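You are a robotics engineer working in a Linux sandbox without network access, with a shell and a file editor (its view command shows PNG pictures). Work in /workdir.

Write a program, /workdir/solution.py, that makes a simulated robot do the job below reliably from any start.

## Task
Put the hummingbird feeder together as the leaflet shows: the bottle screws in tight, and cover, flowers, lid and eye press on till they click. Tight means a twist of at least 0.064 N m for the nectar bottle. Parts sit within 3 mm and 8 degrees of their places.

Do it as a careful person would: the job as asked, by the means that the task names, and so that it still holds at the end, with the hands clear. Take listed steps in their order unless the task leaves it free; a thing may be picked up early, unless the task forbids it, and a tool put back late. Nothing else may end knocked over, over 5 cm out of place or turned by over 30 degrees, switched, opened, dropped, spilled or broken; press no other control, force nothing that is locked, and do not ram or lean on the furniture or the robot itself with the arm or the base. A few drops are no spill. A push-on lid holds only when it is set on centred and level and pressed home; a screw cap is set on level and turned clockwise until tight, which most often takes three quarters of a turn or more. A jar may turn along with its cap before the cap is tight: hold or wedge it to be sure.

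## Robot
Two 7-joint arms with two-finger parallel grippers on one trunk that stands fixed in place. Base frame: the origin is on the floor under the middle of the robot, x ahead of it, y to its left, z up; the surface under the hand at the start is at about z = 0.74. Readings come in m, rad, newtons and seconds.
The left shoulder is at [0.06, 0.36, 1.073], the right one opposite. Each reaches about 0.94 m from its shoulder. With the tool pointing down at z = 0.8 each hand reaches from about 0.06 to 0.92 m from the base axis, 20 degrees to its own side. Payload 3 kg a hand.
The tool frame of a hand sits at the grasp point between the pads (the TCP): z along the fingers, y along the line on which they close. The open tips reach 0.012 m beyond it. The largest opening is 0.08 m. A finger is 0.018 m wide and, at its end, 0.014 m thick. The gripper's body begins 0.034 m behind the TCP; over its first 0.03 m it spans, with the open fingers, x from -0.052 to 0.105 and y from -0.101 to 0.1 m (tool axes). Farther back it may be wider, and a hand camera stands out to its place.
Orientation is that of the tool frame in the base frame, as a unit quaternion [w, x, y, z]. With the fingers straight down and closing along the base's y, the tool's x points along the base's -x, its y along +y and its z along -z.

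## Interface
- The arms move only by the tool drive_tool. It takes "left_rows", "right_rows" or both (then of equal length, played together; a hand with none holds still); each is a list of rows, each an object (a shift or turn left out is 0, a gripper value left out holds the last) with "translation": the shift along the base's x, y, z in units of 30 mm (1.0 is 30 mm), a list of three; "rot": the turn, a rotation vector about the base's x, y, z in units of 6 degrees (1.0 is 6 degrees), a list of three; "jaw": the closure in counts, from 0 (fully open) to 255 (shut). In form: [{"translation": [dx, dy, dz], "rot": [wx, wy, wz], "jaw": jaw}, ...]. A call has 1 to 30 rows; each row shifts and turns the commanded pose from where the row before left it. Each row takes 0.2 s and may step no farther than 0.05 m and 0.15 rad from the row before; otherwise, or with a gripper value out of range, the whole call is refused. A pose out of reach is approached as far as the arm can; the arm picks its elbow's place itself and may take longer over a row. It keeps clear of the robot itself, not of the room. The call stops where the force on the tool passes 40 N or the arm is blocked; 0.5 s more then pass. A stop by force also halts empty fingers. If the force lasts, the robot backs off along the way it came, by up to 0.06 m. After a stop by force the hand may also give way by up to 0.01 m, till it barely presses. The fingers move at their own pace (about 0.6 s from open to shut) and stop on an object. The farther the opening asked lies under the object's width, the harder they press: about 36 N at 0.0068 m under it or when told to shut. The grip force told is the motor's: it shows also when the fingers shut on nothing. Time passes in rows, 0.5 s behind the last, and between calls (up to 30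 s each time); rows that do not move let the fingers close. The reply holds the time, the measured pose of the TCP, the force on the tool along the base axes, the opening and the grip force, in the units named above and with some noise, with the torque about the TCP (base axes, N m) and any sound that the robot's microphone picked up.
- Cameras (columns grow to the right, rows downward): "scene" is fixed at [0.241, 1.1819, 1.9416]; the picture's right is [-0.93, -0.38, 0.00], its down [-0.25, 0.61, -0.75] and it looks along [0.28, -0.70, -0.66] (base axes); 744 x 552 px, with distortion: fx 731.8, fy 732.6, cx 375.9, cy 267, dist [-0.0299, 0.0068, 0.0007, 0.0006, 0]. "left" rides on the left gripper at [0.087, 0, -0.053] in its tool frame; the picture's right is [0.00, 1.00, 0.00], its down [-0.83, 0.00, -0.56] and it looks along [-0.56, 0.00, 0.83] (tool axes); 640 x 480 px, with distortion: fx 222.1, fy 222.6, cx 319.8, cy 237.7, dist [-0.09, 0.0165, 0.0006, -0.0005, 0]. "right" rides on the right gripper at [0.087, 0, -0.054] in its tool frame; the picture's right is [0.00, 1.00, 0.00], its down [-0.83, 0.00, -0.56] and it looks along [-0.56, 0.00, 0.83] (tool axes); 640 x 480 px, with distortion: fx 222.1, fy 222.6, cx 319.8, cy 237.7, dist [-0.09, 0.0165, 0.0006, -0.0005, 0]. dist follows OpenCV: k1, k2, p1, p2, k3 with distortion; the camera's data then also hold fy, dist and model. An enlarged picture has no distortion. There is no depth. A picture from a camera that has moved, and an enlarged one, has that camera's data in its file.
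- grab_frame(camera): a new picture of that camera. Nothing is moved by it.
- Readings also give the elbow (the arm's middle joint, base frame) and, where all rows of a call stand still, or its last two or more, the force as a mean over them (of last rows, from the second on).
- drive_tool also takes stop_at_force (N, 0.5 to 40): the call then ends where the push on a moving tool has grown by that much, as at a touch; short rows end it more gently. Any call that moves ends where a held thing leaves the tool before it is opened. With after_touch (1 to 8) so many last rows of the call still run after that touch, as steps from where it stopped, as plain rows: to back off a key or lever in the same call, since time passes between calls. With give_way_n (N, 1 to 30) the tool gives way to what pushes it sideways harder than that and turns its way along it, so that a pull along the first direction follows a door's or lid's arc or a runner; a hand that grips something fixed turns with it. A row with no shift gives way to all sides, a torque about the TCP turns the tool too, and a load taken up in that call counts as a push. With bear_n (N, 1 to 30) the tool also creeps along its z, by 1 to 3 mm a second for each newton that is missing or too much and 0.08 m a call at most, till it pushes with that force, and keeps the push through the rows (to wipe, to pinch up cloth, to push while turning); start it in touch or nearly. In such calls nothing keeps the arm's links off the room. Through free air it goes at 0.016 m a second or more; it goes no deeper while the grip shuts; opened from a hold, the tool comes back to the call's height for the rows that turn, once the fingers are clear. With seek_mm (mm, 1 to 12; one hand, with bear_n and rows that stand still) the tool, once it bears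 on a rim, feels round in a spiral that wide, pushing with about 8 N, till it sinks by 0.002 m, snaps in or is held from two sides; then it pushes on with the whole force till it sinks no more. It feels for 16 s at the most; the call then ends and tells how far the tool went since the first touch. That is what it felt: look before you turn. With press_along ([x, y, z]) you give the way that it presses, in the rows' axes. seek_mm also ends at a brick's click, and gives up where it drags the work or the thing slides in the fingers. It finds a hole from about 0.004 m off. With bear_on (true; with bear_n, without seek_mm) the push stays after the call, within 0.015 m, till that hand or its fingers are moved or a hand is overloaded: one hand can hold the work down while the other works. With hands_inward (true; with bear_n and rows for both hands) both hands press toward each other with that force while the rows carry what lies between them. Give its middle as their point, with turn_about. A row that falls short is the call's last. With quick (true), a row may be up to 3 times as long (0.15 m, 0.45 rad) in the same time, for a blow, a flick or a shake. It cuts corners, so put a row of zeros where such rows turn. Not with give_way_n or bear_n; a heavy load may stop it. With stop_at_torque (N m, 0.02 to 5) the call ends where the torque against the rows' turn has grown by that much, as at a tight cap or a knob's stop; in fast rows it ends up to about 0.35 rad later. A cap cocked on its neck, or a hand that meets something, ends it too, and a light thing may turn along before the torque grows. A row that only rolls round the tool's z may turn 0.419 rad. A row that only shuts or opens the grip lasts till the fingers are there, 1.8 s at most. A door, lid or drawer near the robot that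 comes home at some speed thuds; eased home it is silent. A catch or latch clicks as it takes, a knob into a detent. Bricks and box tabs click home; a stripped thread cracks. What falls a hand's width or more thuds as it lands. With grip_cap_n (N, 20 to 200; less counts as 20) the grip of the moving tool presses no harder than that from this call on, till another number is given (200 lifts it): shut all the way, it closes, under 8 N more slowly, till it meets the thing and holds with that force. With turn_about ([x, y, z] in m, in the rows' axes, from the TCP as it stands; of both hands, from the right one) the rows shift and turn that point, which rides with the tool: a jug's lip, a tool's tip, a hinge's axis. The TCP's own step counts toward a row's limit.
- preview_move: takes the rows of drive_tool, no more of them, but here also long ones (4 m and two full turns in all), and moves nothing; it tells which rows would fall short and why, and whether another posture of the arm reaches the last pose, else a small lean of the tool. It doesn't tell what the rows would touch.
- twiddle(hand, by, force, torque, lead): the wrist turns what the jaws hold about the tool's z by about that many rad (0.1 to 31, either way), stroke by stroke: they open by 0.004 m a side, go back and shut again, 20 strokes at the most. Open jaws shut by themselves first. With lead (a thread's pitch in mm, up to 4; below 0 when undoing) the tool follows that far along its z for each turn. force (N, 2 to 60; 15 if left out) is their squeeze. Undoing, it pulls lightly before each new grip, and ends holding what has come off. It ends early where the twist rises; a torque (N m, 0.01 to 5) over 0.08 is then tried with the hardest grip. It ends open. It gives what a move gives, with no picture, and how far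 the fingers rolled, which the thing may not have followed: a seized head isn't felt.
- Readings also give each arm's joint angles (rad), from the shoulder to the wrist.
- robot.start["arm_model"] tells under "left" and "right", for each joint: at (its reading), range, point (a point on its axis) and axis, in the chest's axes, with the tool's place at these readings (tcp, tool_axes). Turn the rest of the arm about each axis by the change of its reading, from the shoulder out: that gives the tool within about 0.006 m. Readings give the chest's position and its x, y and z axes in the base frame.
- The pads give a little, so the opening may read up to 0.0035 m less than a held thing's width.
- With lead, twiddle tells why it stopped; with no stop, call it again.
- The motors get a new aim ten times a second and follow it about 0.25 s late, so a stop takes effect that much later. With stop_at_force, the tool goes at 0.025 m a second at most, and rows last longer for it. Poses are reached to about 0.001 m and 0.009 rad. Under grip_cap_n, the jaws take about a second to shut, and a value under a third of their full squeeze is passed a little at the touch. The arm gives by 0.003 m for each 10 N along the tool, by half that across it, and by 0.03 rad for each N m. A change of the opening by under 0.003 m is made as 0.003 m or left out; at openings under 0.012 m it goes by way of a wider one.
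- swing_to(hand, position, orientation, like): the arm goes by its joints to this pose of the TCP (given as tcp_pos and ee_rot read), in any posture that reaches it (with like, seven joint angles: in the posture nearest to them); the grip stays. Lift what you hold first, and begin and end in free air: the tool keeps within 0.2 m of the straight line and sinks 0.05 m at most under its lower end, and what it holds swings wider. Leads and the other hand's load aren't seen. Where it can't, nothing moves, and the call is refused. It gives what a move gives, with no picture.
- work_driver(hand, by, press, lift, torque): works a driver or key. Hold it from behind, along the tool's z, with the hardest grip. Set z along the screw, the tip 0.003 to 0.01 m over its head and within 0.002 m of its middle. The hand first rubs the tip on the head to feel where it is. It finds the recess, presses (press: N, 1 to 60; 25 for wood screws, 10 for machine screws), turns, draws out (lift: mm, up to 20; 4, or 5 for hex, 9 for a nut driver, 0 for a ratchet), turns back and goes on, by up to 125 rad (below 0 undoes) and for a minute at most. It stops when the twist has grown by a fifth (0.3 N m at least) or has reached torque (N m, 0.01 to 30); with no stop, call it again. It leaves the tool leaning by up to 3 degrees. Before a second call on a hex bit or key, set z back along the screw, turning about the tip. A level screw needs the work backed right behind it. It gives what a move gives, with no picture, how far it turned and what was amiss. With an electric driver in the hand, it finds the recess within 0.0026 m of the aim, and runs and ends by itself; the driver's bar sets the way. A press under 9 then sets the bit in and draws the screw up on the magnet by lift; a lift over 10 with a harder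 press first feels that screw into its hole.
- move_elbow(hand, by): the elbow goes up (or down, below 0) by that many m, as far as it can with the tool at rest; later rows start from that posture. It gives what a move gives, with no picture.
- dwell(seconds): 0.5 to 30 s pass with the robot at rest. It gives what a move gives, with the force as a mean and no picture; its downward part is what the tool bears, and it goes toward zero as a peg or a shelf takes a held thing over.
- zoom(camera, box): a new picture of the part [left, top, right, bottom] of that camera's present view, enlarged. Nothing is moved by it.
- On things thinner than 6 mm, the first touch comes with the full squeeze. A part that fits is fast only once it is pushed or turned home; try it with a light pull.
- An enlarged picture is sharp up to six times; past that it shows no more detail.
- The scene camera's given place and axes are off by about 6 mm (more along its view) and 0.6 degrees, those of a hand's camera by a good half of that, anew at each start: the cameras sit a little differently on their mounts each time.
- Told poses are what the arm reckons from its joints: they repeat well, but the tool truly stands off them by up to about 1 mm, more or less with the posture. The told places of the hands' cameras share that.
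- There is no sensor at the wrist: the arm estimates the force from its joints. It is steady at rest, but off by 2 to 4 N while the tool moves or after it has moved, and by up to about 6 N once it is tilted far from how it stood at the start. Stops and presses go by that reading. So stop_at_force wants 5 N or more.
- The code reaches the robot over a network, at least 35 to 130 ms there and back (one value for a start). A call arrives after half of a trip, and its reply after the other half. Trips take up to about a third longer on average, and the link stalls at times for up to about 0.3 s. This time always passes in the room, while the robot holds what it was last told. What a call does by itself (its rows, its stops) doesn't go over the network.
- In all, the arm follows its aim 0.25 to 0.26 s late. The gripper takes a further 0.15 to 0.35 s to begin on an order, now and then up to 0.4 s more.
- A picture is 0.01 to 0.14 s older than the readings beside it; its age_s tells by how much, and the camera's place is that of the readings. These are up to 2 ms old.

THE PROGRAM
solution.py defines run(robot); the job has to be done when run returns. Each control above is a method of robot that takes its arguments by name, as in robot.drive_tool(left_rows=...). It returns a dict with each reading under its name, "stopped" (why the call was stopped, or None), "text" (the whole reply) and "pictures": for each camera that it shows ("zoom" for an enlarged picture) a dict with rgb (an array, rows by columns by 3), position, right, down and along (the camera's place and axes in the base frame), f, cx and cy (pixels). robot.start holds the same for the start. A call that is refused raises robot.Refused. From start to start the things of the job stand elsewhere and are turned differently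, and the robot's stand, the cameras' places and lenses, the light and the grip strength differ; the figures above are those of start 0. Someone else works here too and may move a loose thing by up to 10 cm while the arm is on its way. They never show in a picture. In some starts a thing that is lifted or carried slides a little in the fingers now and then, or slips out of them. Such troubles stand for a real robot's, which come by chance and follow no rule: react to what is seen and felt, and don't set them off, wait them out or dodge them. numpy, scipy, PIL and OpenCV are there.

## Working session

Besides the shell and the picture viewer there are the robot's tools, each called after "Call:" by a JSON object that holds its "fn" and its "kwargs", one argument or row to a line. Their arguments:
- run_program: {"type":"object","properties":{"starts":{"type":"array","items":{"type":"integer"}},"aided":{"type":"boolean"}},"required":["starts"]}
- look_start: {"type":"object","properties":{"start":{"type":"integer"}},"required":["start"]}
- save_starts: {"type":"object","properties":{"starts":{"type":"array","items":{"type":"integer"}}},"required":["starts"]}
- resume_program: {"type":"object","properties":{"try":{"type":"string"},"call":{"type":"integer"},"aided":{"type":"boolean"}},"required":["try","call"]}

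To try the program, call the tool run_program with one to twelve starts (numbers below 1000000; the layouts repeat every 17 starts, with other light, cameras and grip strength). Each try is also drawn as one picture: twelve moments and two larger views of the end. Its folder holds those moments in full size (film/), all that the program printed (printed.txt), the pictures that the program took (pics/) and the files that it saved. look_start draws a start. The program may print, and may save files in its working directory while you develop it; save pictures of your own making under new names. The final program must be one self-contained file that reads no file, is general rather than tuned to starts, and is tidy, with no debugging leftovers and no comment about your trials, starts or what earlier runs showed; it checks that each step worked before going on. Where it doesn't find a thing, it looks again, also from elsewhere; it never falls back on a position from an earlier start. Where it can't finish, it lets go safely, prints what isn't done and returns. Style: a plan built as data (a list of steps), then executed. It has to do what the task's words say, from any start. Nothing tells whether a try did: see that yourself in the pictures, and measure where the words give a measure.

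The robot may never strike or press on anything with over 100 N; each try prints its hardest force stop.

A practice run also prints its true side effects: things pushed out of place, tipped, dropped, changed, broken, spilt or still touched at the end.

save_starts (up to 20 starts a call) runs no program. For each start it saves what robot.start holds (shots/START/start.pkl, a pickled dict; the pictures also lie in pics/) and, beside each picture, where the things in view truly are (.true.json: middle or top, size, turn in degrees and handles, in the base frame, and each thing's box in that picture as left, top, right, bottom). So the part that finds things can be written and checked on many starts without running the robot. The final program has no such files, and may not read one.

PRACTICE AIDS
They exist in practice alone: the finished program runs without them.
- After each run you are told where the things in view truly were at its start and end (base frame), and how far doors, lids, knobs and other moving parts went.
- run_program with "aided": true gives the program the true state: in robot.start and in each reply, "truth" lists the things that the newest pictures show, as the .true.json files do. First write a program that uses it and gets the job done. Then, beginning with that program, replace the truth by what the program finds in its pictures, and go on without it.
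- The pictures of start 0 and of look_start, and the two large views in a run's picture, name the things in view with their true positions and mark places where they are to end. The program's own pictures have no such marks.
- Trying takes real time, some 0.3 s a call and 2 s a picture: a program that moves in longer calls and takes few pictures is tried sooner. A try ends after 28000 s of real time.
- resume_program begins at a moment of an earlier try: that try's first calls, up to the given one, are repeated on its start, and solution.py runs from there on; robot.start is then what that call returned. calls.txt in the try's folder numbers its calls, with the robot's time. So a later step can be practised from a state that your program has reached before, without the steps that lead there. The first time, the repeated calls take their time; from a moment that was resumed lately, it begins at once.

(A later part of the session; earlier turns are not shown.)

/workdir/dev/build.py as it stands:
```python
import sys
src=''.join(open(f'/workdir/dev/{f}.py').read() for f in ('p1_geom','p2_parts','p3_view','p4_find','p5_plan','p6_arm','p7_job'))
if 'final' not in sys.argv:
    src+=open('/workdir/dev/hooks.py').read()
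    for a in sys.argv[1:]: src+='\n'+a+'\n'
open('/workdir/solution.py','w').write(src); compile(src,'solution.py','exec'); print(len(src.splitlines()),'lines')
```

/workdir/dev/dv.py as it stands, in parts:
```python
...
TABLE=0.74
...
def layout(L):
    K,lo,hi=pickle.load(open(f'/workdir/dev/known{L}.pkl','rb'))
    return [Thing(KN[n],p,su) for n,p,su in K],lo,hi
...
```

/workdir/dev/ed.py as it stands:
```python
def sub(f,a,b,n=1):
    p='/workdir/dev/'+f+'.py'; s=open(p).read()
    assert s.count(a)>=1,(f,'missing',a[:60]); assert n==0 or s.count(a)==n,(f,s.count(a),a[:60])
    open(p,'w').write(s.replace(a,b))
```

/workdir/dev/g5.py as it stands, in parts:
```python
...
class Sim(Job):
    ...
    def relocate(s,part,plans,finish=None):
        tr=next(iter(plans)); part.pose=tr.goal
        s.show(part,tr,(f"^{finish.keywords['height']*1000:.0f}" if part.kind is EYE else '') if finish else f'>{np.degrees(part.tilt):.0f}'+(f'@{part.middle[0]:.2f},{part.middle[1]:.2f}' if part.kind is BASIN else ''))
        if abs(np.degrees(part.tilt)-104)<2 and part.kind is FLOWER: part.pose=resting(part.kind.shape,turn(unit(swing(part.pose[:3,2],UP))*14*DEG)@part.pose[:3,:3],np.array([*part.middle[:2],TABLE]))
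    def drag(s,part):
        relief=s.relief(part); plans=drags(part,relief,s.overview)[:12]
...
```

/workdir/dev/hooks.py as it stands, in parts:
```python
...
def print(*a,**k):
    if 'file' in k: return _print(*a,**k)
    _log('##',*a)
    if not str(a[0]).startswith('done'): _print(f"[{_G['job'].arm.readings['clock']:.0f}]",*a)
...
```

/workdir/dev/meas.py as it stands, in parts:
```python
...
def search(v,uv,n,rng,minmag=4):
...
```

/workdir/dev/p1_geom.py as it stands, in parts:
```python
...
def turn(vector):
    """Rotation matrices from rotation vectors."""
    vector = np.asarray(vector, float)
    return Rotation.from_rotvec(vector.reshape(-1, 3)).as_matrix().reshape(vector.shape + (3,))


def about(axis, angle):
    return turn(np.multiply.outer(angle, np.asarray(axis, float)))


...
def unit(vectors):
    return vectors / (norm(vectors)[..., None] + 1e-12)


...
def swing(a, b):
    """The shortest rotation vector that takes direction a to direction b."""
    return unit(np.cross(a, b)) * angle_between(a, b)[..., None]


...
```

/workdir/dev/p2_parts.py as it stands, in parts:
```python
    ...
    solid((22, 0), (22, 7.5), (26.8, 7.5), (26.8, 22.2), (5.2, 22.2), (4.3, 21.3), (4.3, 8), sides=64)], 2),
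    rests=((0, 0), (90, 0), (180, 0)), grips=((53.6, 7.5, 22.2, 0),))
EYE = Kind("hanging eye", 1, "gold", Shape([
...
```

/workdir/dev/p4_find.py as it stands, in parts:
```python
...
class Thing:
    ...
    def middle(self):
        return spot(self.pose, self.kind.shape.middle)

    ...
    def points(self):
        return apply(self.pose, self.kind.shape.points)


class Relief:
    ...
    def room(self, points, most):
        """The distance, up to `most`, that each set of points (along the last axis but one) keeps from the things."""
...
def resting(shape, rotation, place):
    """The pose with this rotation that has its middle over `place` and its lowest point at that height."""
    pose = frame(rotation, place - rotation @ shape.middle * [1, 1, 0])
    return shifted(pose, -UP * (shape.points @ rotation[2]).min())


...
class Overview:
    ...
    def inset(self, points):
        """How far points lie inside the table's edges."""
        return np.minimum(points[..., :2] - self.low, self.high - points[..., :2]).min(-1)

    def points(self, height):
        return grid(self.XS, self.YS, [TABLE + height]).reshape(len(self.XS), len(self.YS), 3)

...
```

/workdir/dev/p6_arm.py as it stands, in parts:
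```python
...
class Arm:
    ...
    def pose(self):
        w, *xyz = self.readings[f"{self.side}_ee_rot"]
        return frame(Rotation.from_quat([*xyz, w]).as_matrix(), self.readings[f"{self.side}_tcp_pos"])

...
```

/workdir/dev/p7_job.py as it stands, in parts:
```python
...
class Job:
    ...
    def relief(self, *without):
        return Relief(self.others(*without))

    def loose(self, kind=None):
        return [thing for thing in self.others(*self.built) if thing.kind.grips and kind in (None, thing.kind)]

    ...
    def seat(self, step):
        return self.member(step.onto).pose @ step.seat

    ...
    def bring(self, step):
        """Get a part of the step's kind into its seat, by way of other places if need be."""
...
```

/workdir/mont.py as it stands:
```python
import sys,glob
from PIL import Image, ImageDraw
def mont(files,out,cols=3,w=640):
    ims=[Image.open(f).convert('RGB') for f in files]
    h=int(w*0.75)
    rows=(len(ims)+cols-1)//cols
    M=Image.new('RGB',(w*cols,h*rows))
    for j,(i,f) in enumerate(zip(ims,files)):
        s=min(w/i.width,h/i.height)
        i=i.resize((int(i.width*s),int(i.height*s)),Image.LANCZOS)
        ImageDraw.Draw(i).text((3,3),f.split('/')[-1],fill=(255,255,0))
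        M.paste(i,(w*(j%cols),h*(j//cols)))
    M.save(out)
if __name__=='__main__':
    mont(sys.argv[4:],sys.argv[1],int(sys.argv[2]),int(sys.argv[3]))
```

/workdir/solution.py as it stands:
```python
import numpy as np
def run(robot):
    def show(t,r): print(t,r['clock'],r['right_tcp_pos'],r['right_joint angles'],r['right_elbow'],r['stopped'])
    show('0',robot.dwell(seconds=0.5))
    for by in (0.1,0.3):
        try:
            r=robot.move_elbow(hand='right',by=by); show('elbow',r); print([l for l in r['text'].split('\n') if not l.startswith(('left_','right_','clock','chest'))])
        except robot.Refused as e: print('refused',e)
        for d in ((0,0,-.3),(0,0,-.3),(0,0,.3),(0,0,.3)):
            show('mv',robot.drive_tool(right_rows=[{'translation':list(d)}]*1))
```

```bash
cd /workdir/dev; python - <<'E'
from ed import sub
sub('p2_parts','''    rests=((0, 0), (90, 0), (180, 0)), grips=((53.6, 7.5, 22.2, 0),))''','''    rests=((0, 0), (90, 0), (180, 0)), grips=((53.6, 7.5, 22.2, 0),), tips=((98, 0), (36, 0)))''')
s=open('g5.py').read()
s=s.replace("""        if abs(np.degrees(part.tilt)-104)<2 and part.kind is FLOWER: part.pose=resting(part.kind.shape,turn(unit(swing(part.pose[:3,2],UP))*14*DEG)@part.pose[:3,:3],np.array([*part.middle[:2],TABLE]))
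""","""        t=np.degrees(part.tilt)
        if not finish and any(abs(t-a)<2 for a,_ in part.kind.tips):
            r=min((a for a,_ in part.kind.rests),key=lambda a:abs(a-t) if a<t else 999)
            part.pose=resting(part.kind.shape,turn(unit(swing(part.pose[:3,2],UP))*(t-r)*DEG)@part.pose[:3,:3],np.array([*part.middle[:2],TABLE]))
""")
open('g5.py','w').write(s)
E
cat > g6.py <<'E'
__name__='x'
exec(open('/workdir/dev/g5.py').read())
# drop test: python g6.py kind tilt L...
kind={k.name.split()[-1]:k for k in PARTS}[sys.argv[1]]; tilt=float(sys.argv[2])
for L in [int(a) for a in sys.argv[3:]]:
    rng=np.random.default_rng(L); j=Sim(*layout(L)); t0=time.time()
    try:
        for st in PLAN:
            if st.kind is kind:
                part=j.loose(kind)[0]; a,b=part.middle,j.seat(st)[:3,3]
                for _ in range(200):
                    p=a+(b-a)*rng.uniform(0,1)+rng.normal(0,.03,3); p[2]=TABLE
                    spin=[s for t,s in kind.rests if t==tilt][0]
                    part.pose=resting(kind.shape,about(UP,rng.uniform(0,6.3))@about((0,1,0),tilt*DEG)@about(UP,spin*DEG),p)
                    if j.relief(part).room(part.points[None],3*MM)[0]>=1*MM and j.overview.inset(p)>.02: break
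                j.out=[f'at {p[0]:.2f},{p[1]:.2f}']; t0=time.time()
                if kind is FLOWER: j.things=[t for t in j.things if t is part or t.kind is not FLOWER]
                j.bring(st); break
            if not st.onto: st.actions[0](j,st); continue
            j.part=j.loose(st.kind)[0]; j.part.pose=j.seat(st); j.built.append(j.part)
    except Setback as e: j.out.append('FAIL '+str(e))
    print(L,' '.join(j.out),f'{time.time()-t0:.0f}s',flush=True)
E
python build.py 'ATTEMPTS=4'; (python g6.py valve 180 0 3 6 9; python g6.py valve 90 1 4 7 ) > /tmp/o1 2>&1 & (python g6.py lid 180 0 3 6 9;  python g6.py lid 90 1 4 7) > /tmp/o2 2>&1; wait; cat /tmp/o1 /tmp/o2
```

```text
1915 lines
0 at 0.91,0.31 va>117l8.4(45,-18) va>27l8.3(36,-27) va 35s
3 at 0.57,0.22 va>117l9.0(36,-27) va>27r8.6(-18,45) va 28s
6 at 0.62,0.09 va>117l8.8(-27,36) va>27l8.5(-27,36) va 22s
9 at 0.72,0.33 va>117l8.6(-18,45) va>27r7.5(-18,45) va 21s
1 at 0.63,0.19 va>27l8.5(-18,45) va 11s
4 at 0.55,0.35 va>27r6.7(-28,36) va 9s
7 at 0.68,0.15 va>27r7.9(-18,45) va 9s
0 at 0.56,0.30 li>98l7.5(45,-37) lil7.6(36,-54) 9s
3 at 0.56,0.04 li>98r8.0(45,-37) lir7.9(36,-54) 9s
6 at 0.69,0.36 li>98l7.9(45,-37) lir7.9(45,-45) 9s
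9 at 0.69,0.29 li>98l7.9(45,-37) lil7.9(36,-54) 8s
1 at 0.56,0.12 lir7.7(27,-63) 3s
4 at 0.54,0.24 lir7.3(37,-54) 1s
7 at 0.65,0.41 lil6.4(-9,81) 1s
```

Call:
{"fn": "run_program", "kwargs": {
  "starts": [39,48,53,54,57,58,59,60,62,63,64,66],
  "aided": true
}}

```text
start 39: the program ran to its end; ended at 1113 s after 616 calls; force stops 0; side effects: none; picture: runs/028_start39/film.png
truly, at the start (base frame, m): feeder basin middle [0.785, 0.071, 0.754], turned -114.0 degrees; float valve middle [0.891, 0.3, 0.751], turned 109.0 degrees; feeder cover middle [0.795, 0.383, 0.757], turned 92.0 degrees; feeder flower middle [0.579, 0.237, 0.752], turned 40.0 degrees; feeder flower middle [0.614, 0.037, 0.752], turned 120.0 degrees; feeder flower middle [0.515, -0.252, 0.752], turned -118.0 degrees; feeder flower middle [0.554, 0.067, 0.752], turned 32.0 degrees; feeder flower middle [0.566, -0.003, 0.752], turned 153.0 degrees; nectar bottle middle [0.76, -0.314, 0.765], turned -117.0 degrees; bottle lid middle [0.635, 0.375, 0.751], turned -61.0 degrees; hanging eye middle [0.7, -0.286, 0.747], turned -86.0 degrees; parts board middle [0.635, -0.172, 0.751], turned -92.0 degrees
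truly, at the end (base frame, m): feeder basin middle [0.67, 0.149, 0.754], turned 134.0 degrees; float valve middle [0.67, 0.149, 0.755], turned 171.0 degrees; feeder cover middle [0.67, 0.149, 0.777], turned -11.0 degrees; feeder flower middle [0.712, 0.141, 0.775], turned -65.0 degrees; feeder flower middle [0.69, 0.187, 0.775], turned 79.0 degrees; feeder flower middle [0.675, 0.107, 0.775], turned -137.0 degrees; feeder flower middle [0.64, 0.18, 0.775], turned -65.0 degrees; feeder flower middle [0.631, 0.131, 0.775], turned 79.0 degrees; nectar bottle middle [0.67, 0.149, 0.836], turned 91.0 degrees; bottle lid middle [0.67, 0.149, 0.898], turned -89.0 degrees; hanging eye middle [0.67, 0.149, 0.925], turned 66.0 degrees
[46] setback: the basin is not where it was
[927] setback: the hanging eye is not where it was
real 1907 cpu 177 sim 1112.8

start 48: the program ran to its end; ended at 846 s after 527 calls; force stops 0; side effects: none; picture: runs/028_start48/film.png
truly, at the start (base frame, m): feeder basin middle [0.687, -0.024, 0.754], turned 8.0 degrees; float valve middle [0.771, 0.19, 0.751], turned 117.0 degrees; feeder cover middle [0.788, 0.311, 0.757], turned 114.0 degrees; feeder flower middle [0.565, -0.408, 0.752], turned -100.0 degrees; feeder flower middle [0.707, -0.393, 0.752], turned 14.0 degrees; feeder flower middle [0.593, 0.112, 0.752], turned -8.0 degrees; feeder flower middle [0.587, -0.205, 0.752], turned 32.0 degrees; feeder flower middle [0.55, -0.128, 0.752], turned -119.0 degrees; nectar bottle middle [0.86, -0.034, 0.766], turned -1.0 degrees; bottle lid middle [0.653, 0.288, 0.751], turned 57.0 degrees; hanging eye middle [0.773, -0.35, 0.747], turned 150.0 degrees; parts board middle [0.67, -0.255, 0.751], turned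 -90.0 degrees; parts board middle [0.82, -0.225, 0.751], turned -90.0 degrees
truly, at the end (base frame, m): feeder basin middle [0.657, -0.025, 0.754], turned -23.0 degrees; float valve middle [0.657, -0.025, 0.755], turned 40.0 degrees; feeder cover middle [0.657, -0.025, 0.777], turned 121.0 degrees; feeder flower middle [0.697, -0.042, 0.775], turned -149.0 degrees; feeder flower middle [0.653, -0.068, 0.775], turned -4.0 degrees; feeder flower middle [0.685, 0.008, 0.775], turned -77.0 degrees; feeder flower middle [0.615, -0.035, 0.775], turned -6.0 degrees; feeder flower middle [0.635, 0.012, 0.775], turned -149.0 degrees; nectar bottle middle [0.657, -0.025, 0.836], turned -113.0 degrees; bottle lid middle [0.657, -0.025, 0.898], turned 35.0 degrees; hanging eye middle [0.571, 0.126, 0.747], turned 172.0 degrees; parts board middle [0.67, -0.255, 0.751], turned -90.0 degrees; parts board middle [0.82, -0.225, 0.751], turned -90.0 degrees
[118] setback: the fingers did not get the cover
[804] setback: the left arm was stopped on its way
4, in survey
    seated = [self.fit_in_seat(step, views)] if self.built and step.kind in kinds else []
              ~~~~~~~~~~~~~~~~^^^^^^^^^^^^^
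  File "solution.py", line 1403, in fit_in_seat
    return locate(step.kind, spun(seat, step.kind.period, 9), best_views(views, step.kind.shape, seat[:3, 3]),
                  2 * MM, outlines(self.built), rise=step.depth * MM, lean=2)
  File "solution.py", line 1842, in locate
    r=_locate(kind,poses,views,spread,others,**k)
  File "solution.py", line 698, in locate
    afloat = abs(here[2] - expected[2]) - 0.01 * norm(views[0].eye - here) - rise
                                                      ~~~~~^^^
IndexError: list index out of range

real 1747 cpu 165 sim 845.2

start 53: the simulator could not run this start; take another

start 54: the simulator could not run this start; take another

start 57: the simulator could not run this start; take another

start 58: the program ran to its end; ended at 722 s after 476 calls; force stops 0; side effects: none; picture: runs/028_start58/film.png
truly, at the start (base frame, m): feeder basin middle [0.728, 0.246, 0.754], turned -2.0 degrees; float valve middle [0.636, 0.103, 0.751], turned 18.0 degrees; feeder cover middle [0.784, 0.429, 0.757], turned 17.0 degrees; feeder flower middle [0.744, -0.047, 0.752], turned -149.0 degrees; feeder flower middle [0.579, -0.141, 0.752], turned 21.0 degrees; feeder flower middle [0.657, -0.219, 0.75], turned 70.0 degrees; feeder flower middle [0.562, 0.032, 0.752], turned -52.0 degrees; feeder flower middle [0.586, 0.141, 0.752], turned 122.0 degrees; nectar bottle middle [0.802, -0.105, 0.766], turned 0.0 degrees; bottle lid middle [0.593, 0.479, 0.751], turned -23.0 degrees; hanging eye middle [0.83, 0.067, 0.747], turned 109.0 degrees; parts board middle [0.67, -0.055, 0.751], turned -90.0 degrees; parts board middle [0.82, -0.025, 0.751], turned -90.0 degrees
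truly, at the end (base frame, m): feeder basin middle [0.73, 0.246, 0.754], turned -47.0 degrees; float valve middle [0.729, 0.245, 0.755], turned -12.0 degrees; feeder cover middle [0.73, 0.246, 0.777], turned -47.0 degrees; feeder flower middle [0.759, 0.214, 0.775], turned -29.0 degrees; feeder flower middle [0.687, 0.254, 0.775], turned -29.0 degrees; feeder flower middle [0.709, 0.208, 0.775], turned 43.0 degrees; feeder flower middle [0.724, 0.288, 0.775], turned -101.0 degrees; feeder flower middle [0.768, 0.264, 0.775], turned 44.0 degrees; nectar bottle middle [0.73, 0.246, 0.836], turned 68.0 degrees; bottle lid middle [0.73, 0.246, 0.898], turned -78.0 degrees; hanging eye middle [0.73, 0.246, 0.925], turned 170.0 degrees
real 1629 cpu 150 sim 721.7

start 59: the program ran to its end; ended at 1074 s after 657 calls; force stops 0; side effects: none; picture: runs/028_start59/film.png
truly, at the start (base frame, m): feeder basin middle [0.818, -0.004, 0.754], turned -145.0 degrees; float valve middle [0.584, -0.015, 0.751], turned -136.0 degrees; feeder cover middle [0.827, 0.22, 0.757], turned -168.0 degrees; feeder flower middle [0.671, -0.433, 0.752], turned 105.0 degrees; feeder flower middle [0.562, -0.275, 0.752], turned -64.0 degrees; feeder flower middle [0.795, -0.439, 0.752], turned 24.0 degrees; feeder flower middle [0.771, -0.287, 0.752], turned -173.0 degrees; feeder flower middle [0.786, -0.37, 0.752], turned 168.0 degrees; nectar bottle middle [0.533, -0.116, 0.766], turned -103.0 degrees; bottle lid middle [0.627, 0.196, 0.751], turned -100.0 degrees; hanging eye middle [0.812, -0.316, 0.747], turned 81.0 degrees; parts board middle [0.685, -0.236, 0.751], turned -97.0 degrees; parts board middle [0.82, -0.225, 0.751], turned -90.0 degrees
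truly, at the end (base frame, m): feeder basin middle [0.689, 0.052, 0.754], turned 127.0 degrees; float valve middle [0.689, 0.052, 0.755], turned -161.0 degrees; feeder cover middle [0.689, 0.052, 0.777], turned -161.0 degrees; feeder flower middle [0.663, 0.087, 0.775], turned 145.0 degrees; feeder flower middle [0.73, 0.04, 0.775], turned 1.0 degrees; feeder flower middle [0.649, 0.038, 0.775], turned 1.0 degrees; feeder flower middle [0.69, 0.009, 0.775], turned 0.0 degrees; feeder flower middle [0.714, 0.087, 0.775], turned 144.0 degrees; nectar bottle middle [0.689, 0.052, 0.836], turned -134.0 degrees; bottle lid middle [0.689, 0.052, 0.898], turned -107.0 degrees; hanging eye middle [0.689, 0.052, 0.925], turned 169.0 degrees; parts board middle [0.685, -0.236, 0.751], turned -97.0 degrees
[299] setback: the right arm was stopped on its way
[577] setback: the right arm was stopped on its way
real 2069 cpu 232 sim 1073.8

start 60: the simulator could not run this start; take another

start 62: the program did not end by itself; ended at 49 s after 39 calls; force stops 0; side effects: none; picture: runs/028_start62/film.png
truly, at the start (base frame, m): feeder basin middle [0.772, 0.008, 0.754], turned 24.0 degrees; float valve middle [0.575, -0.156, 0.751], turned 57.0 degrees; feeder cover middle [0.79, 0.222, 0.757], turned 13.0 degrees; feeder flower middle [0.55, -0.246, 0.752], turned 153.0 degrees; feeder flower middle [0.571, 0.047, 0.752], turned -51.0 degrees; feeder flower middle [0.762, -0.282, 0.752], turned -152.0 degrees; feeder flower middle [0.669, -0.422, 0.752], turned 52.0 degrees; feeder flower middle [0.877, -0.331, 0.752], turned -94.0 degrees; nectar bottle middle [0.911, -0.215, 0.766], turned -96.0 degrees; bottle lid middle [0.586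, 0.198, 0.751], turned -125.0 degrees; hanging eye middle [0.812, -0.362, 0.747], turned 106.0 degrees; parts board middle [0.677, -0.244, 0.751], turned -101.0 degrees; parts board middle [0.82, -0.225, 0.751], turned -90.0 degrees
truly, at the end (base frame, m): feeder basin middle [0.772, 0.008, 0.754], turned 24.0 degrees; float valve middle [0.575, -0.156, 0.751], turned 57.0 degrees; feeder cover middle [0.79, 0.222, 0.757], turned 13.0 degrees; feeder flower middle [0.55, -0.246, 0.752], turned 153.0 degrees; feeder flower middle [0.571, 0.047, 0.752], turned -51.0 degrees; feeder flower middle [0.762, -0.282, 0.752], turned -152.0 degrees; feeder flower middle [0.669, -0.422, 0.752], turned 52.0 degrees; feeder flower middle [0.877, -0.331, 0.752], turned -94.0 degrees; nectar bottle middle [0.911, -0.215, 0.766], turned -96.0 degrees; bottle lid middle [0.586, 0.198, 0.751], turned -125.0 degrees; hanging eye middle [0.812, -0.362, 0.747], turned 106.0 degrees; parts board middle [0.677, -0.244, 0.751], turned -101.0 degrees; parts board middle [0.82, -0.225, 0.751], turned -90.0 degrees

start 63: the program did not end by itself; ended at 35 s after 38 calls; force stops 0; side effects: none; picture: runs/028_start63/film.png
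truly, at the start (base frame, m): feeder basin middle [0.838, 0.201, 0.754], turned 58.0 degrees; float valve middle [0.828, 0.405, 0.751], turned 21.0 degrees; feeder cover middle [0.632, 0.239, 0.757], turned 173.0 degrees; feeder flower middle [0.605, -0.041, 0.752], turned 27.0 degrees; feeder flower middle [0.685, 0.096, 0.752], turned -146.0 degrees; feeder flower middle [0.714, -0.194, 0.752], turned -167.0 degrees; feeder flower middle [0.614, 0.046, 0.752], turned -163.0 degrees; feeder flower middle [0.651, -0.18, 0.752], turned 146.0 degrees; nectar bottle middle [0.908, -0.184, 0.766], turned -13.0 degrees; bottle lid middle [0.692, 0.449, 0.751], turned -73.0 degrees; hanging eye middle [0.802, 0.057, 0.747], turned -163.0 degrees; parts board middle [0.72, -0.055, 0.751], turned -90.0 degrees; parts board middle [0.87, -0.025, 0.751], turned -90.0 degrees
truly, at the end (base frame, m): feeder basin middle [0.838, 0.201, 0.754], turned 58.0 degrees; float valve middle [0.828, 0.405, 0.751], turned 21.0 degrees; feeder cover middle [0.632, 0.239, 0.757], turned 173.0 degrees; feeder flower middle [0.605, -0.041, 0.752], turned 27.0 degrees; feeder flower middle [0.685, 0.096, 0.752], turned -146.0 degrees; feeder flower middle [0.714, -0.194, 0.752], turned -167.0 degrees; feeder flower middle [0.614, 0.046, 0.752], turned -163.0 degrees; feeder flower middle [0.651, -0.18, 0.752], turned 146.0 degrees; nectar bottle middle [0.908, -0.184, 0.766], turned -13.0 degrees; bottle lid middle [0.692, 0.449, 0.751], turned -73.0 degrees; hanging eye middle [0.802, 0.057, 0.747], turned -163.0 degrees

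start 64: the program ran to its end; ended at 843 s after 502 calls; force stops 0; side effects: none; picture: runs/028_start64/film.png
truly, at the start (base frame, m): feeder basin middle [0.738, 0.154, 0.754], turned -92.0 degrees; float valve middle [0.599, 0.175, 0.751], turned 174.0 degrees; feeder cover middle [0.72, 0.339, 0.757], turned -172.0 degrees; feeder flower middle [0.821, -0.168, 0.752], turned -165.0 degrees; feeder flower middle [0.58, 0.095, 0.752], turned 117.0 degrees; feeder flower middle [0.774, 0.02, 0.752], turned -27.0 degrees; feeder flower middle [0.625, 0.028, 0.752], turned 2.0 degrees; feeder flower middle [0.568, -0.024, 0.752], turned -145.0 degrees; nectar bottle middle [0.885, 0.103, 0.766], turned -105.0 degrees; bottle lid middle [0.739, 0.486, 0.751], turned 88.0 degrees; hanging eye middle [0.724, 0.012, 0.747], turned -57.0 degrees; parts board middle [0.67, -0.105, 0.751], turned -90.0 degrees; parts board middle [0.82, -0.075, 0.751], turned -90.0 degrees
truly, at the end (base frame, m): feeder basin middle [0.737, 0.152, 0.754], turned -141.0 degrees; float valve middle [0.737, 0.152, 0.755], turned 113.0 degrees; feeder cover middle [0.737, 0.152, 0.777], turned 147.0 degrees; feeder flower middle [0.752, 0.112, 0.775], turned 92.0 degrees; feeder flower middle [0.748, 0.194, 0.775], turned 94.0 degrees; feeder flower middle [0.78, 0.155, 0.775], turned 22.0 degrees; feeder flower middle [0.701, 0.176, 0.775], turned 21.0 degrees; feeder flower middle [0.704, 0.125, 0.775], turned 165.0 degrees; nectar bottle middle [0.737, 0.152, 0.836], turned -142.0 degrees; bottle lid middle [0.737, 0.152, 0.898], turned 54.0 degrees; hanging eye middle [0.737, 0.152, 0.925], turned 175.0 degrees
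[665] setback: the left arm was stopped on its way
real 1711 cpu 151 sim 843.3

start 66: the simulator could not run this start; take another
```

```bash
cd /workdir; free -m; cat /sys/fs/cgroup/memory.max /sys/fs/cgroup/memory.peak /sys/fs/cgroup/memory.events 2>/dev/null; df -h /workdir | tail -1; for s in 62 63; do echo "== $s"; cat runs/028_start$s/printed.txt | tail -5; tail -3 runs/028_start$s/log.txt | cut -c1-200; tail -2 runs/028_start$s/calls.txt; done; ls runs | tail -14; du -sh runs
```

```text
               total        used        free      shared  buff/cache   available
Mem:            3984         287        3779          13          83        3697
Swap:              0           0           0
/dev/vda        252G  3.8G   78G   5% /
== 62
[  32.1]    joints r (-0.10 0.33 0.03 1.77 -0.37 1.05 -1.45) elbow (0.24 -0.38 1.34) tcp (0.70 -0.45 1.02) z (0.0 -0.3 -1.0)
[  33.3]   found [('leafle', '(0.976 0.093)', 0, 0.8), ('basin', '(0.772 0.009)', 0, 0.83), ('cover', '(0.790 0.222)', 0, 0.83), ('long b', '(0.677 -0.244)', 0, 0.63), ('square', '(0.820 -0.225)', 0, 
[  33.3] take basin at (0.772 0.009 0.754) tilt 0 right score 9.6 tilts (9 9) w=0.003 goal (0.670 -0.025 0.740) 0
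38 33.6 s zoom
39 49.4 s preview_move
== 63
[  27.1] calibrated right True
[  29.7]    joints r (0.27 0.40 -0.04 1.65 -0.31 1.18 -1.20) elbow (0.25 -0.31 1.33) tcp (0.70 -0.25 1.02) z (0.0 -0.3 -1.0)
[  33.5]    joints r (0.04 0.34 -0.13 1.76 -0.31 1.04 -1.49) elbow (0.24 -0.36 1.34) tcp (0.70 -0.45 1.02) z (0.0 -0.3 -1.0)
37 34.7 s zoom
38 34.8 s zoom
026_start34
027_start34
028_start39
028_start48
028_start53
028_start54
028_start57
028_start58
028_start59
028_start60
028_start62
028_start63
028_start64
028_start66
2.3G	runs
```

```bash
cd /workdir; for s in 39 48 58 59 64; do echo "== $s"; grep -E "joints" runs/028_start$s/log.txt | python3 -c "
import sys,re
n=0;last=None
for l in sys.stdin:
    q=[float(x) for x in re.search(r'\((.*?)\)',l)[1].split()]; n+=1
    if abs(q[0])>1.3 or abs(q[2])>1.6: print(l.rstrip()[:150])
print(n)
"; grep -E "out of reach|preview" runs/028_start$s/log.txt | cut -c1-170 | head -8; done
```

```text
== 39
[ 701.0]    joints l (-2.31 0.58 2.06 2.44 -0.59 1.07 0.13) elbow (0.02 0.51 1.36) tcp (0.48 0.50 1.03) z (0.0 0.0 -1.0)
[ 981.9]    joints r (1.73 0.53 -2.11 2.45 0.52 1.04 -0.72) elbow (0.11 -0.23 1.37) tcp (0.48 -0.50 1.03) z (0.0 -0.0 -1.0)
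[1072.8]    joints r (1.61 1.51 -1.26 1.25 -0.38 0.92 -1.22) elbow (0.13 -0.04 1.07) tcp (0.66 0.15 0.95) z (0.9 -0.5 -0.0)
[1092.5]    joints r (2.05 0.36 -2.39 2.46 0.29 0.96 -0.55) elbow (0.08 -0.29 1.39) tcp (0.48 -0.50 1.03) z (0.0 0.0 -1.0)
81
== 48
64
== 58
[ 698.0]    joints r (-2.29 0.61 2.04 2.44 -0.61 1.09 0.15) elbow (0.02 -0.52 1.35) tcp (0.48 -0.50 1.03) z (0.0 0.0 -1.0)
48
== 59
[ 709.7]    joints l (-2.31 0.58 2.06 2.44 -0.58 1.08 0.12) elbow (0.02 0.51 1.36) tcp (0.48 0.50 1.03) z (-0.0 -0.0 -1.0)
[ 990.7]    joints l (-2.28 0.62 2.04 2.44 -0.62 1.10 0.16) elbow (0.02 0.52 1.35) tcp (0.48 0.50 1.03) z (0.0 0.0 -1.0)
84
[ 740.1]    ! out of reach (0.45 1.47 -0.44 0.47 1.18 1.62 1.06)
[ 749.5]    ! out of reach (0.41 1.48 -0.31 0.43 1.07 1.61 1.09)
[ 751.9]    ! out of reach (0.40 1.49 -0.28 0.41 1.04 1.61 1.10)
== 64
57
```

```bash
cd /workdir; f() { ./lg 028_start$1 $2 $3 175 | grep -v -E "found|locate.*n=[0-9][0-9]|bear 15"; echo; }; f 59 280 303; f 59 545 580; f 59 728 760;  f 64 645 668; f 48 105 119; f 48 765 806
```

```text
[ 284.5]    joints r (-0.42 0.61 0.30 1.95 -0.28 0.62 -0.20) elbow (0.30 -0.44 1.29) tcp (0.67 -0.43 0.81) z (-0.0 0.0 -1.0)
[ 284.5]    #34 locate flower n=1 sup=0.82 d=(-0.2 0.9 -0.4) at=(0.6705 -0.4331 0.7516) tilt=0.1 yaw=15
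[ 292.0]    settle left (-0.1 -0.9 -0.0) 0.30
[ 294.0]    feel short=0.7 (0.4 0.6 0.1) F (-0.3 1.7 -1.3)
[ 295.6]    hold (0.2 -0.0 26.9) gap 0.0228
[ 298.9]    ! drive_tool right the held thing left the tool; the commanded p heard None p (0.6553 -0.1291 0.8268) F (-1.6 1.5 -1.3) gap 0.0
[ 298.9] ## setback: the right arm was stopped on its way
[ 302.9] survey

[ 550.1]    #56 locate flower n=1 sup=0.42 d=(-2.4 -8.0 1.6) at=(0.5583 0.1208 0.7507) tilt=57.1 yaw=175
[ 558.0]    joints l (-0.78 -0.30 0.45 2.48 0.17 0.94 -0.45) elbow (0.07 0.32 1.40) tcp (0.48 0.50 1.03) z (0.0 -0.0 -1.0)
[ 558.0] take flower at (0.558 0.122 0.752) tilt 90 right score 8.3 tilts (-9 28) w=0.023 goal (0.553 0.137 0.743) 53
[ 563.8]    joints r (0.57 0.76 0.18 1.72 0.03 0.59 -0.93) elbow (0.28 -0.20 1.25) tcp (0.56 0.11 0.80) z (-0.0 0.2 -1.0)
[ 563.8]    #58 locate flower n=1 sup=0.74 d=(-0.7 -0.2 0.4) at=(0.5576 0.1217 0.7515) tilt=89.9 yaw=-178
[ 570.9]    settle left (-0.8 0.2 -0.7) 0.27
[ 572.7]    feel short=0.8 (-0.0 0.3 0.8) F (-0.2 4.1 -0.3)
[ 575.1]    hold (-20.3 -0.0 10.1) gap 0.0228
[ 577.2]    ! drive_tool right the held thing left the tool; the commanded p heard None p (0.5607 0.1180 0.8186) F (-0.6 2.3 -1.7) gap 0.0
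[ 577.2] ## setback: the right arm was stopped on its way

[ 732.7]    joints r (0.60 1.21 -0.48 0.95 1.25 1.45 0.99) elbow (0.35 -0.21 1.12) tcp (0.72 0.02 0.82) z (-0.3 0.6 -0.7)
[ 732.7]    #70 held sup=0.88 d=(0.3 0.0 2.8) rot=(-4.7 -0.3 4.8)
[ 736.0]    joints r (0.48 1.39 -0.46 0.58 1.19 1.61 1.04) elbow (0.36 -0.24 1.06) tcp (0.72 0.02 0.82) z (-0.4 0.6 -0.7)
[ 736.0]    #72 held sup=0.85 d=(-0.1 0.0 0.1) rot=(-0.1 -0.2 -0.1)
[ 740.1]    ! out of reach (0.45 1.47 -0.44 0.47 1.18 1.62 1.06)
[ 741.3]    settle left (-2.1 0.2 -0.2) 0.23
[ 742.7]    ! drive_tool right the force on the tool changed by as much as w heard None p (0.7212 0.0191 0.8043) F (-0.7 0.1 -1.2) gap 0.0222
[ 744.3]    ! drive_tool right the force on the tool changed by as much as w heard None p (0.7212 0.0193 0.8043) F (-0.7 0.7 0.0) gap 0.0222
[ 744.3]    feel short=11.9 (-1.8 -1.2 11.7) F (-0.7 0.7 0.0)
[ 745.3]    joints r (0.44 1.40 -0.36 0.53 1.09 1.61 1.06) elbow (0.37 -0.25 1.05) tcp (0.72 0.02 0.82) z (-0.4 0.6 -0.7)
[ 745.3]    #74 held sup=0.87 d=(-0.0 -0.0 -0.2) rot=(0.0 -0.9 0.0)
[ 749.5]    ! out of reach (0.41 1.48 -0.31 0.43 1.07 1.61 1.09)
[ 750.7]    settle left (-2.7 -1.1 -0.4) 0.40
[ 751.9]    ! drive_tool right the force on the tool changed by as much as w heard None p (0.7199 0.0205 0.8053) F (-1.5 0.2 -3.2) gap 0.0222
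[ 751.9]    ! out of reach (0.40 1.49 -0.28 0.41 1.04 1.61 1.10)
[ 753.6]    ! drive_tool right the force on the tool changed by as much as w heard None p (0.7200 0.0216 0.8028) F (-0.7 1.6 -1.4) gap 0.0222
[ 753.6]    feel short=11.3 (-2.3 -0.7 11.0) F (-0.7 1.6 -1.4)
[ 755.0]    joints r (0.38 1.44 -0.18 0.46 0.94 1.60 1.10) elbow (0.37 -0.25 1.03) tcp (0.72 0.02 0.82) z (-0.4 0.6 -0.7)
[ 755.0]    #76 held sup=0.85 d=(0.1 -0.0 -0.1) rot=(0.1 -0.5 0.0)

[ 654.9]    joints l (-0.19 0.83 0.04 1.49 -0.17 0.94 -0.69) elbow (0.34 0.41 1.23) tcp (0.74 0.49 0.81) z (-0.1 0.1 -1.0)
[ 654.9]    #78 locate lid n=1 sup=0.92 d=(0.1 -0.2 1.1) at=(0.7390 0.4861 0.7522) tilt=0.4 yaw=-2
[ 659.9]    feel short=1.3 (0.4 -0.3 1.2) F (0.9 0.3 1.5)
[ 663.7]    hold (-5.6 -0.0 26.4) gap 0.052
[ 665.3]    ! drive_tool left the held thing left the tool; the commanded p heard None p (0.7374 0.4525 0.8271) F (-1.6 1.0 1.0) gap 0.0
[ 665.3] ## setback: the left arm was stopped on its way

[ 106.5]    joints l (0.02 0.95 0.11 1.26 -0.25 1.04 -0.76) elbow (0.36 0.34 1.19) tcp (0.79 0.31 0.82) z (-0.1 0.1 -1.0)
[ 106.5]    #11 locate cover n=1 sup=0.81 d=(-0.1 0.1 0.5) at=(0.7877 0.3122 0.7573) tilt=0.2 yaw=42
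[ 116.0]    feel short=0.4 (0.0 -0.4 0.2) F (0.6 0.0 1.4)
[ 117.9] ## setback: the fingers did not get the cover

[ 766.2]    feel short=0.3 (-0.1 0.2 -0.2) F (1.4 2.1 -0.7)
[ 767.8]    hold (17.8 -0.0 5.0) gap 0.0136
[ 773.8]    joints r (0.41 1.02 0.48 1.39 -0.51 0.90 -0.53) elbow (0.33 -0.20 1.18) tcp (0.57 0.14 0.77) z (-0.0 -0.0 -1.0)
[ 775.9]    feel short=0.4 (0.1 0.1 0.3) F (-0.5 1.0 -0.7)
[ 781.4]    #89 locate hanging eye n=1 sup=0.77 d=(0.2 -0.2 -0.6) at=(0.5702 0.1499 0.7467) tilt=100.5 yaw=-75
[ 788.6]    joints r (-0.50 -0.27 0.17 2.47 0.05 0.94 -0.36) elbow (0.06 -0.34 1.40) tcp (0.48 -0.50 1.03) z (-0.0 0.0 -1.0)
[ 788.6] take hanging eye at (0.570 0.150 0.747) tilt 100 left score 5.4 tilts (-20 81) w=0.015 goal (0.657 -0.024 0.905) 0
[ 794.7]    joints l (0.12 0.48 0.27 2.27 0.65 0.30 -1.83) elbow (0.27 0.31 1.32) tcp (0.57 0.15 0.80) z (0.0 -0.3 -0.9)
[ 794.7]    #91 locate hanging eye n=1 sup=0.82 d=(-0.3 0.0 -0.0) at=(0.5698 0.1499 0.7472) tilt=100.4 yaw=-76
[ 800.4]    feel short=0.6 (0.3 0.5 -0.1) F (-0.3 1.8 2.8)
[ 801.9]    hold (-15.2 0.0 11.4) gap 0.0136
[ 803.5]    ! drive_tool left the held thing left the tool; the commanded p heard None p (0.5773 0.1257 0.8176) F (1.0 1.1 0.5) gap 0.0
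[ 803.5] ## setback: the left arm was stopped on its way
```

```bash
cd /workdir; f() { ./lg 028_start$1 $2 $3 ${4:-175} | grep -v -E "locate.*n=[0-9][0-9]|bear 15|joints"; echo; }; f 48 119 185 260; f 59 330 560 170 | grep -v -E "feel|hold|push|snap|cover n|settle"; f 39 880 1075 170 | grep -v -E "feel|hold|push|snap|cover n|settle"
```

```text
[ 122.2] survey
[ 164.8]   found [('leafle', '(0.970 0.008)', 0, 0.86), ('basin', '(0.655 -0.026)', 0, 0.77), ('float ', '(0.655 -0.026)', 0, 0.97), ('cover', '(0.858 0.318)', 0, 0.87), ('long b', '(0.670 -0.255)', 0, 0.63), ('square', '(0.820 -0.225)', 0, 0.75), ('lid', '(0.
[ 183.5] take cover at (0.858 0.318 0.757) tilt 0 left score 9.5 tilts (18 18) w=0.042 goal (0.655 -0.026 0.760) 0

[ 349.4]   found [('leafle', '(0.980 0.026)', 0, 0.75), ('basin', '(0.690 0.052)', 0, 0.66), ('float ', '(0.690 0.052)', 0, 0.69), ('cover', '(0.690 0.052)', 0, 0.75), ('
[ 349.4] take flower at (0.664 -0.181 0.774) tilt 0 right score 8.5 tilts (-0 -0) w=0.023 goal (0.647 0.056 0.763) 0
[ 384.3]    #36 locate flower n=1 sup=0.82 d=(-0.3 0.4 0.2) at=(0.6633 -0.1806 0.7736) tilt=0.2 yaw=19
[ 398.1]    #38 held sup=0.75 d=(-0.2 -0.2 -0.2) rot=(0.1 -0.6 -0.1)
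[ 424.9]    #42 locate flower n=9 sup=0.88 d=(-0.1 -0.2 -0.0) at=(0.6458 0.0559 0.7744) tilt=0.4 yaw=175
[ 424.9] ## done: press flower 3 into the cover
[ 424.9] take flower at (0.795 -0.439 0.752) tilt 0 right score 8.5 tilts (-0 -0) w=0.023 goal (0.672 0.013 0.762) 0
[ 435.2]    #43 locate flower n=1 sup=0.80 d=(-0.6 -0.3 -0.8) at=(0.7948 -0.4393 0.7512) tilt=0.0 yaw=6
[ 450.1]    #45 held sup=0.79 d=(-0.0 -0.0 -0.3) rot=(-0.0 -0.5 -0.1)
[ 474.8]    #49 locate flower n=9 sup=0.86 d=(-0.1 -0.2 0.1) at=(0.6712 0.0129 0.7745) tilt=0.3 yaw=-113
[ 474.8] ## done: press flower 4 into the cover
[ 474.8] take flower at (0.771 -0.288 0.752) tilt 180 right score 8.3 tilts (-27 49) w=0.008 goal (0.552 0.138 0.756) 104
[ 487.8]    #50 locate flower n=1 sup=0.82 d=(0.3 -0.1 -0.2) at=(0.7709 -0.2877 0.7518) tilt=179.6 yaw=-154
[ 505.8]    ! drive_tool right the force on the tool changed by as much as w heard None p (0.5500 0.1397 0.7631) F (-1.6 3.3 0.2) gap 0.0066
[ 507.6]    ! drive_tool right the force on the tool changed by as much as w heard None p (0.5505 0.1395 0.7622) F (-0.6 2.7 0.0) gap 0.0066
[ 513.0]    #52 locate flower n=1 sup=0.62 d=(-0.6 0.5 -2.4) at=(0.5602 0.1299 0.7524) tilt=97.2 yaw=-131
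[ 522.1] take flower at (0.560 0.130 0.753) tilt 92 left score 8.4 tilts (20 -19) w=0.023 goal (0.560 0.140 0.743) 53
[ 527.1]    #54 locate flower n=1 sup=0.70 d=(-0.2 0.1 0.8) at=(0.5600 0.1299 0.7528) tilt=91.7 yaw=-134
[ 550.1]    #56 locate flower n=1 sup=0.42 d=(-2.4 -8.0 1.6) at=(0.5583 0.1208 0.7507) tilt=57.1 yaw=175
[ 558.0] take flower at (0.558 0.122 0.752) tilt 90 right score 8.3 tilts (-9 28) w=0.023 goal (0.553 0.137 0.743) 53

[ 887.6]    #88 held sup=0.90 d=(0.1 -0.1 0.1) rot=(0.1 0.3 -0.1)
[ 887.6]    #89 locate bottle n=1 sup=0.74 d=(0.3 0.5 -0.7) at=(0.6692 0.1497 0.8353) tilt=0.1 yaw=61
[ 902.1]    #90 locate bottle n=1 sup=0.74 d=(-0.2 -0.2 1.1) at=(0.6690 0.1495 0.8371) tilt=0.1 yaw=61
[ 916.4]    #91 locate bottle n=1 sup=0.75 d=(0.4 -0.2 0.3) at=(0.6693 0.1494 0.8363) tilt=0.1 yaw=61
[ 916.4]    #92 locate lid n=1 sup=0.93 d=(-0.1 0.4 0.5) at=(0.6691 0.1497 0.8981) tilt=0.7 yaw=58
[ 916.4] ## done: press the lid onto the bottle
[ 923.1] take hanging eye at (0.702 -0.286 0.748) tilt 99 right score 6.3 tilts (-9 90) w=0.015 goal (0.669 0.149 0.905) 0
[ 927.4]    #93 locate hanging eye n=1 sup=0.16 d=(-6.3 6.8 -0.3) at=(0.6955 -0.2800 0.7470) tilt=99.0 yaw=7
[ 927.4] ## setback: the hanging eye is not where it was
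[ 931.6] survey
[ 975.1]    missing 1 ['basin']
[1020.1]   found [('leafle', '(0.942 0.051)', 0, 0.75), ('basin', '(0.669 0.149)', 0, 0.75), ('float ', '(0.669 0.149)', 0, 0.94), ('cover', '(0.669 0.149)', 0, 0.81), ('
[1033.0]    #95 locate hanging eye n=1 sup=0.78 d=(0.3 0.7 0.4) at=(0.6846 -0.2812 0.7475) tilt=100.8 yaw=2
[1041.6]    ! drive_tool right the force on the tool changed by as much as w heard None p (0.6897 -0.2824 0.7701) F (0.6 -0.1 1.5) gap 0.0
[1047.5]    #97 locate hanging eye n=1 sup=0.44 d=(-5.5 9.8 -1.5) at=(0.6706 -0.3049 0.7460) tilt=100.4 yaw=13
[1047.5] take hanging eye at (0.670 -0.305 0.746) tilt 103 right score 5.5 tilts (-13 90) w=0.015 goal (0.669 0.149 0.902) 0
[1054.1]    #99 locate hanging eye n=1 sup=0.77 d=(0.9 0.3 -2.2) at=(0.6715 -0.3057 0.7465) tilt=101.7 yaw=24
[1072.8]    #101 held sup=0.78 d=(0.6 0.1 -1.0) rot=(-2.2 2.1 0.6)
[1072.8]    #102 locate lid n=1 sup=0.79 d=(-0.7 1.4 2.2) at=(0.6688 0.1504 0.8995) tilt=0.2 yaw=61
```

```bash
cd /workdir; f() { ./lg 028_start$1 $2 $3 ${4:-175} | grep -v -E "locate.*n=[0-9][0-9]|bear 15|joints"; echo; }; f 59 578 800 160 | grep -v -E "push|snap|cover n|out of reach|force on the tool"; python mont.py /tmp/a.png 4 400 runs/028_start59/o0{52,54,56,58}.jpg runs/028_start39/o0{93,95,97,99}.jpg
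```

```text
[ 581.5] survey
[ 623.9]   found [('leafle', '(0.987 0.037)', 0, 0.81), ('basin', '(0.688 0.052)', 0, 0.66), ('float ', '(0.688 0.052)', 0, 0.69), ('cover', '(0.688 0.052)', 0,
[ 623.9] take flower at (0.568 0.094 0.752) tilt 180 right score 7.9 tilts (-27 49) w=0.008 goal (0.552 0.138 0.756) 104
[ 642.3]    #60 locate flower n=1 sup=0.75 d=(-1.3 -0.4 -0.2) at=(0.5670 0.0938 0.7518) tilt=179.7 yaw=-140
[ 650.0]    feel short=0.9 (0.5 -0.8 -0.2) F (-0.6 0.8 -0.5)
[ 652.8]    settle left (0.9 -0.3 -0.2) 0.25
[ 654.2]    hold (-1.7 -0.0 5.2) gap 0.0066
[ 660.8]    feel short=2.0 (-0.2 -0.3 2.0) F (-0.3 2.0 -0.3)
[ 666.5]    #62 locate flower n=1 sup=0.62 d=(-2.2 0.9 -1.9) at=(0.5578 0.1305 0.7529) tilt=97.2 yaw=-133
[ 675.3] take flower at (0.558 0.130 0.753) tilt 91 left score 8.4 tilts (20 -19) w=0.023 goal (0.560 0.140 0.743) 53
[ 679.9]    #64 locate flower n=1 sup=0.71 d=(-0.6 0.5 1.4) at=(0.5577 0.1308 0.7526) tilt=92.1 yaw=-134
[ 688.7]    feel short=1.0 (-0.4 -0.9 -0.4) F (0.5 0.8 0.4)
[ 691.3]    hold (17.3 0.0 12.4) gap 0.0225
[ 697.0]    feel short=0.8 (-0.1 -0.0 0.8) F (-0.1 1.3 5.1)
[ 703.2]    #66 locate flower n=1 sup=0.77 d=(-0.2 0.4 0.5) at=(0.5588 0.1305 0.7502) tilt=53.5 yaw=171
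[ 709.7] take flower at (0.559 0.131 0.750) tilt 54 right score 6.6 tilts (-10 45) w=0.023 goal (0.719 0.023 0.763) 0
[ 715.4]    #68 locate flower n=1 sup=0.87 d=(-0.8 -1.7 -0.3) at=(0.5580 0.1288 0.7494) tilt=53.5 yaw=171
[ 724.8]    feel short=0.4 (-0.3 -0.2 -0.1) F (-1.0 1.9 0.5)
[ 726.4]    hold (-18.3 -0.0 21.6) gap 0.0225
[ 732.7]    #70 held sup=0.88 d=(0.3 0.0 2.8) rot=(-4.7 -0.3 4.8)
[ 736.0]    #72 held sup=0.85 d=(-0.1 0.0 0.1) rot=(-0.1 -0.2 -0.1)
[ 741.3]    settle left (-2.1 0.2 -0.2) 0.23
[ 744.3]    feel short=11.9 (-1.8 -1.2 11.7) F (-0.7 0.7 0.0)
[ 745.3]    #74 held sup=0.87 d=(-0.0 -0.0 -0.2) rot=(0.0 -0.9 0.0)
[ 750.7]    settle left (-2.7 -1.1 -0.4) 0.40
[ 753.6]    feel short=11.3 (-2.3 -0.7 11.0) F (-0.7 1.6 -1.4)
[ 755.0]    #76 held sup=0.85 d=(0.1 -0.0 -0.1) rot=(0.1 -0.5 0.0)
[ 762.5]    feel short=1.4 (0.4 -0.4 1.2) F (-1.6 1.0 -1.2)
[ 780.0]    settle left (0.9 0.4 -0.2) 0.36
[ 781.8]    feel short=1.7 (-1.1 0.4 1.2) F (0.0 1.8 2.0)
[ 785.6]    #80 locate flower n=9 sup=0.86 d=(-0.1 0.0 0.2) at=(0.7173 0.0235 0.7738) tilt=0.1 yaw=-43
[ 785.6] ## done: press flower 5 into the cover
[ 785.6] take bottle at (0.532 -0.117 0.766) tilt 90 right score 8.5 tilts (45 -45) w=0.052000000000000005 goal (0.686 0.052 0.783) 0
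[ 795.0]    #81 locate bottle n=1 sup=0.70 d=(1.5 0.7 -0.5) at=(0.5338 -0.1163 0.7660) tilt=89.9 yaw=124
```

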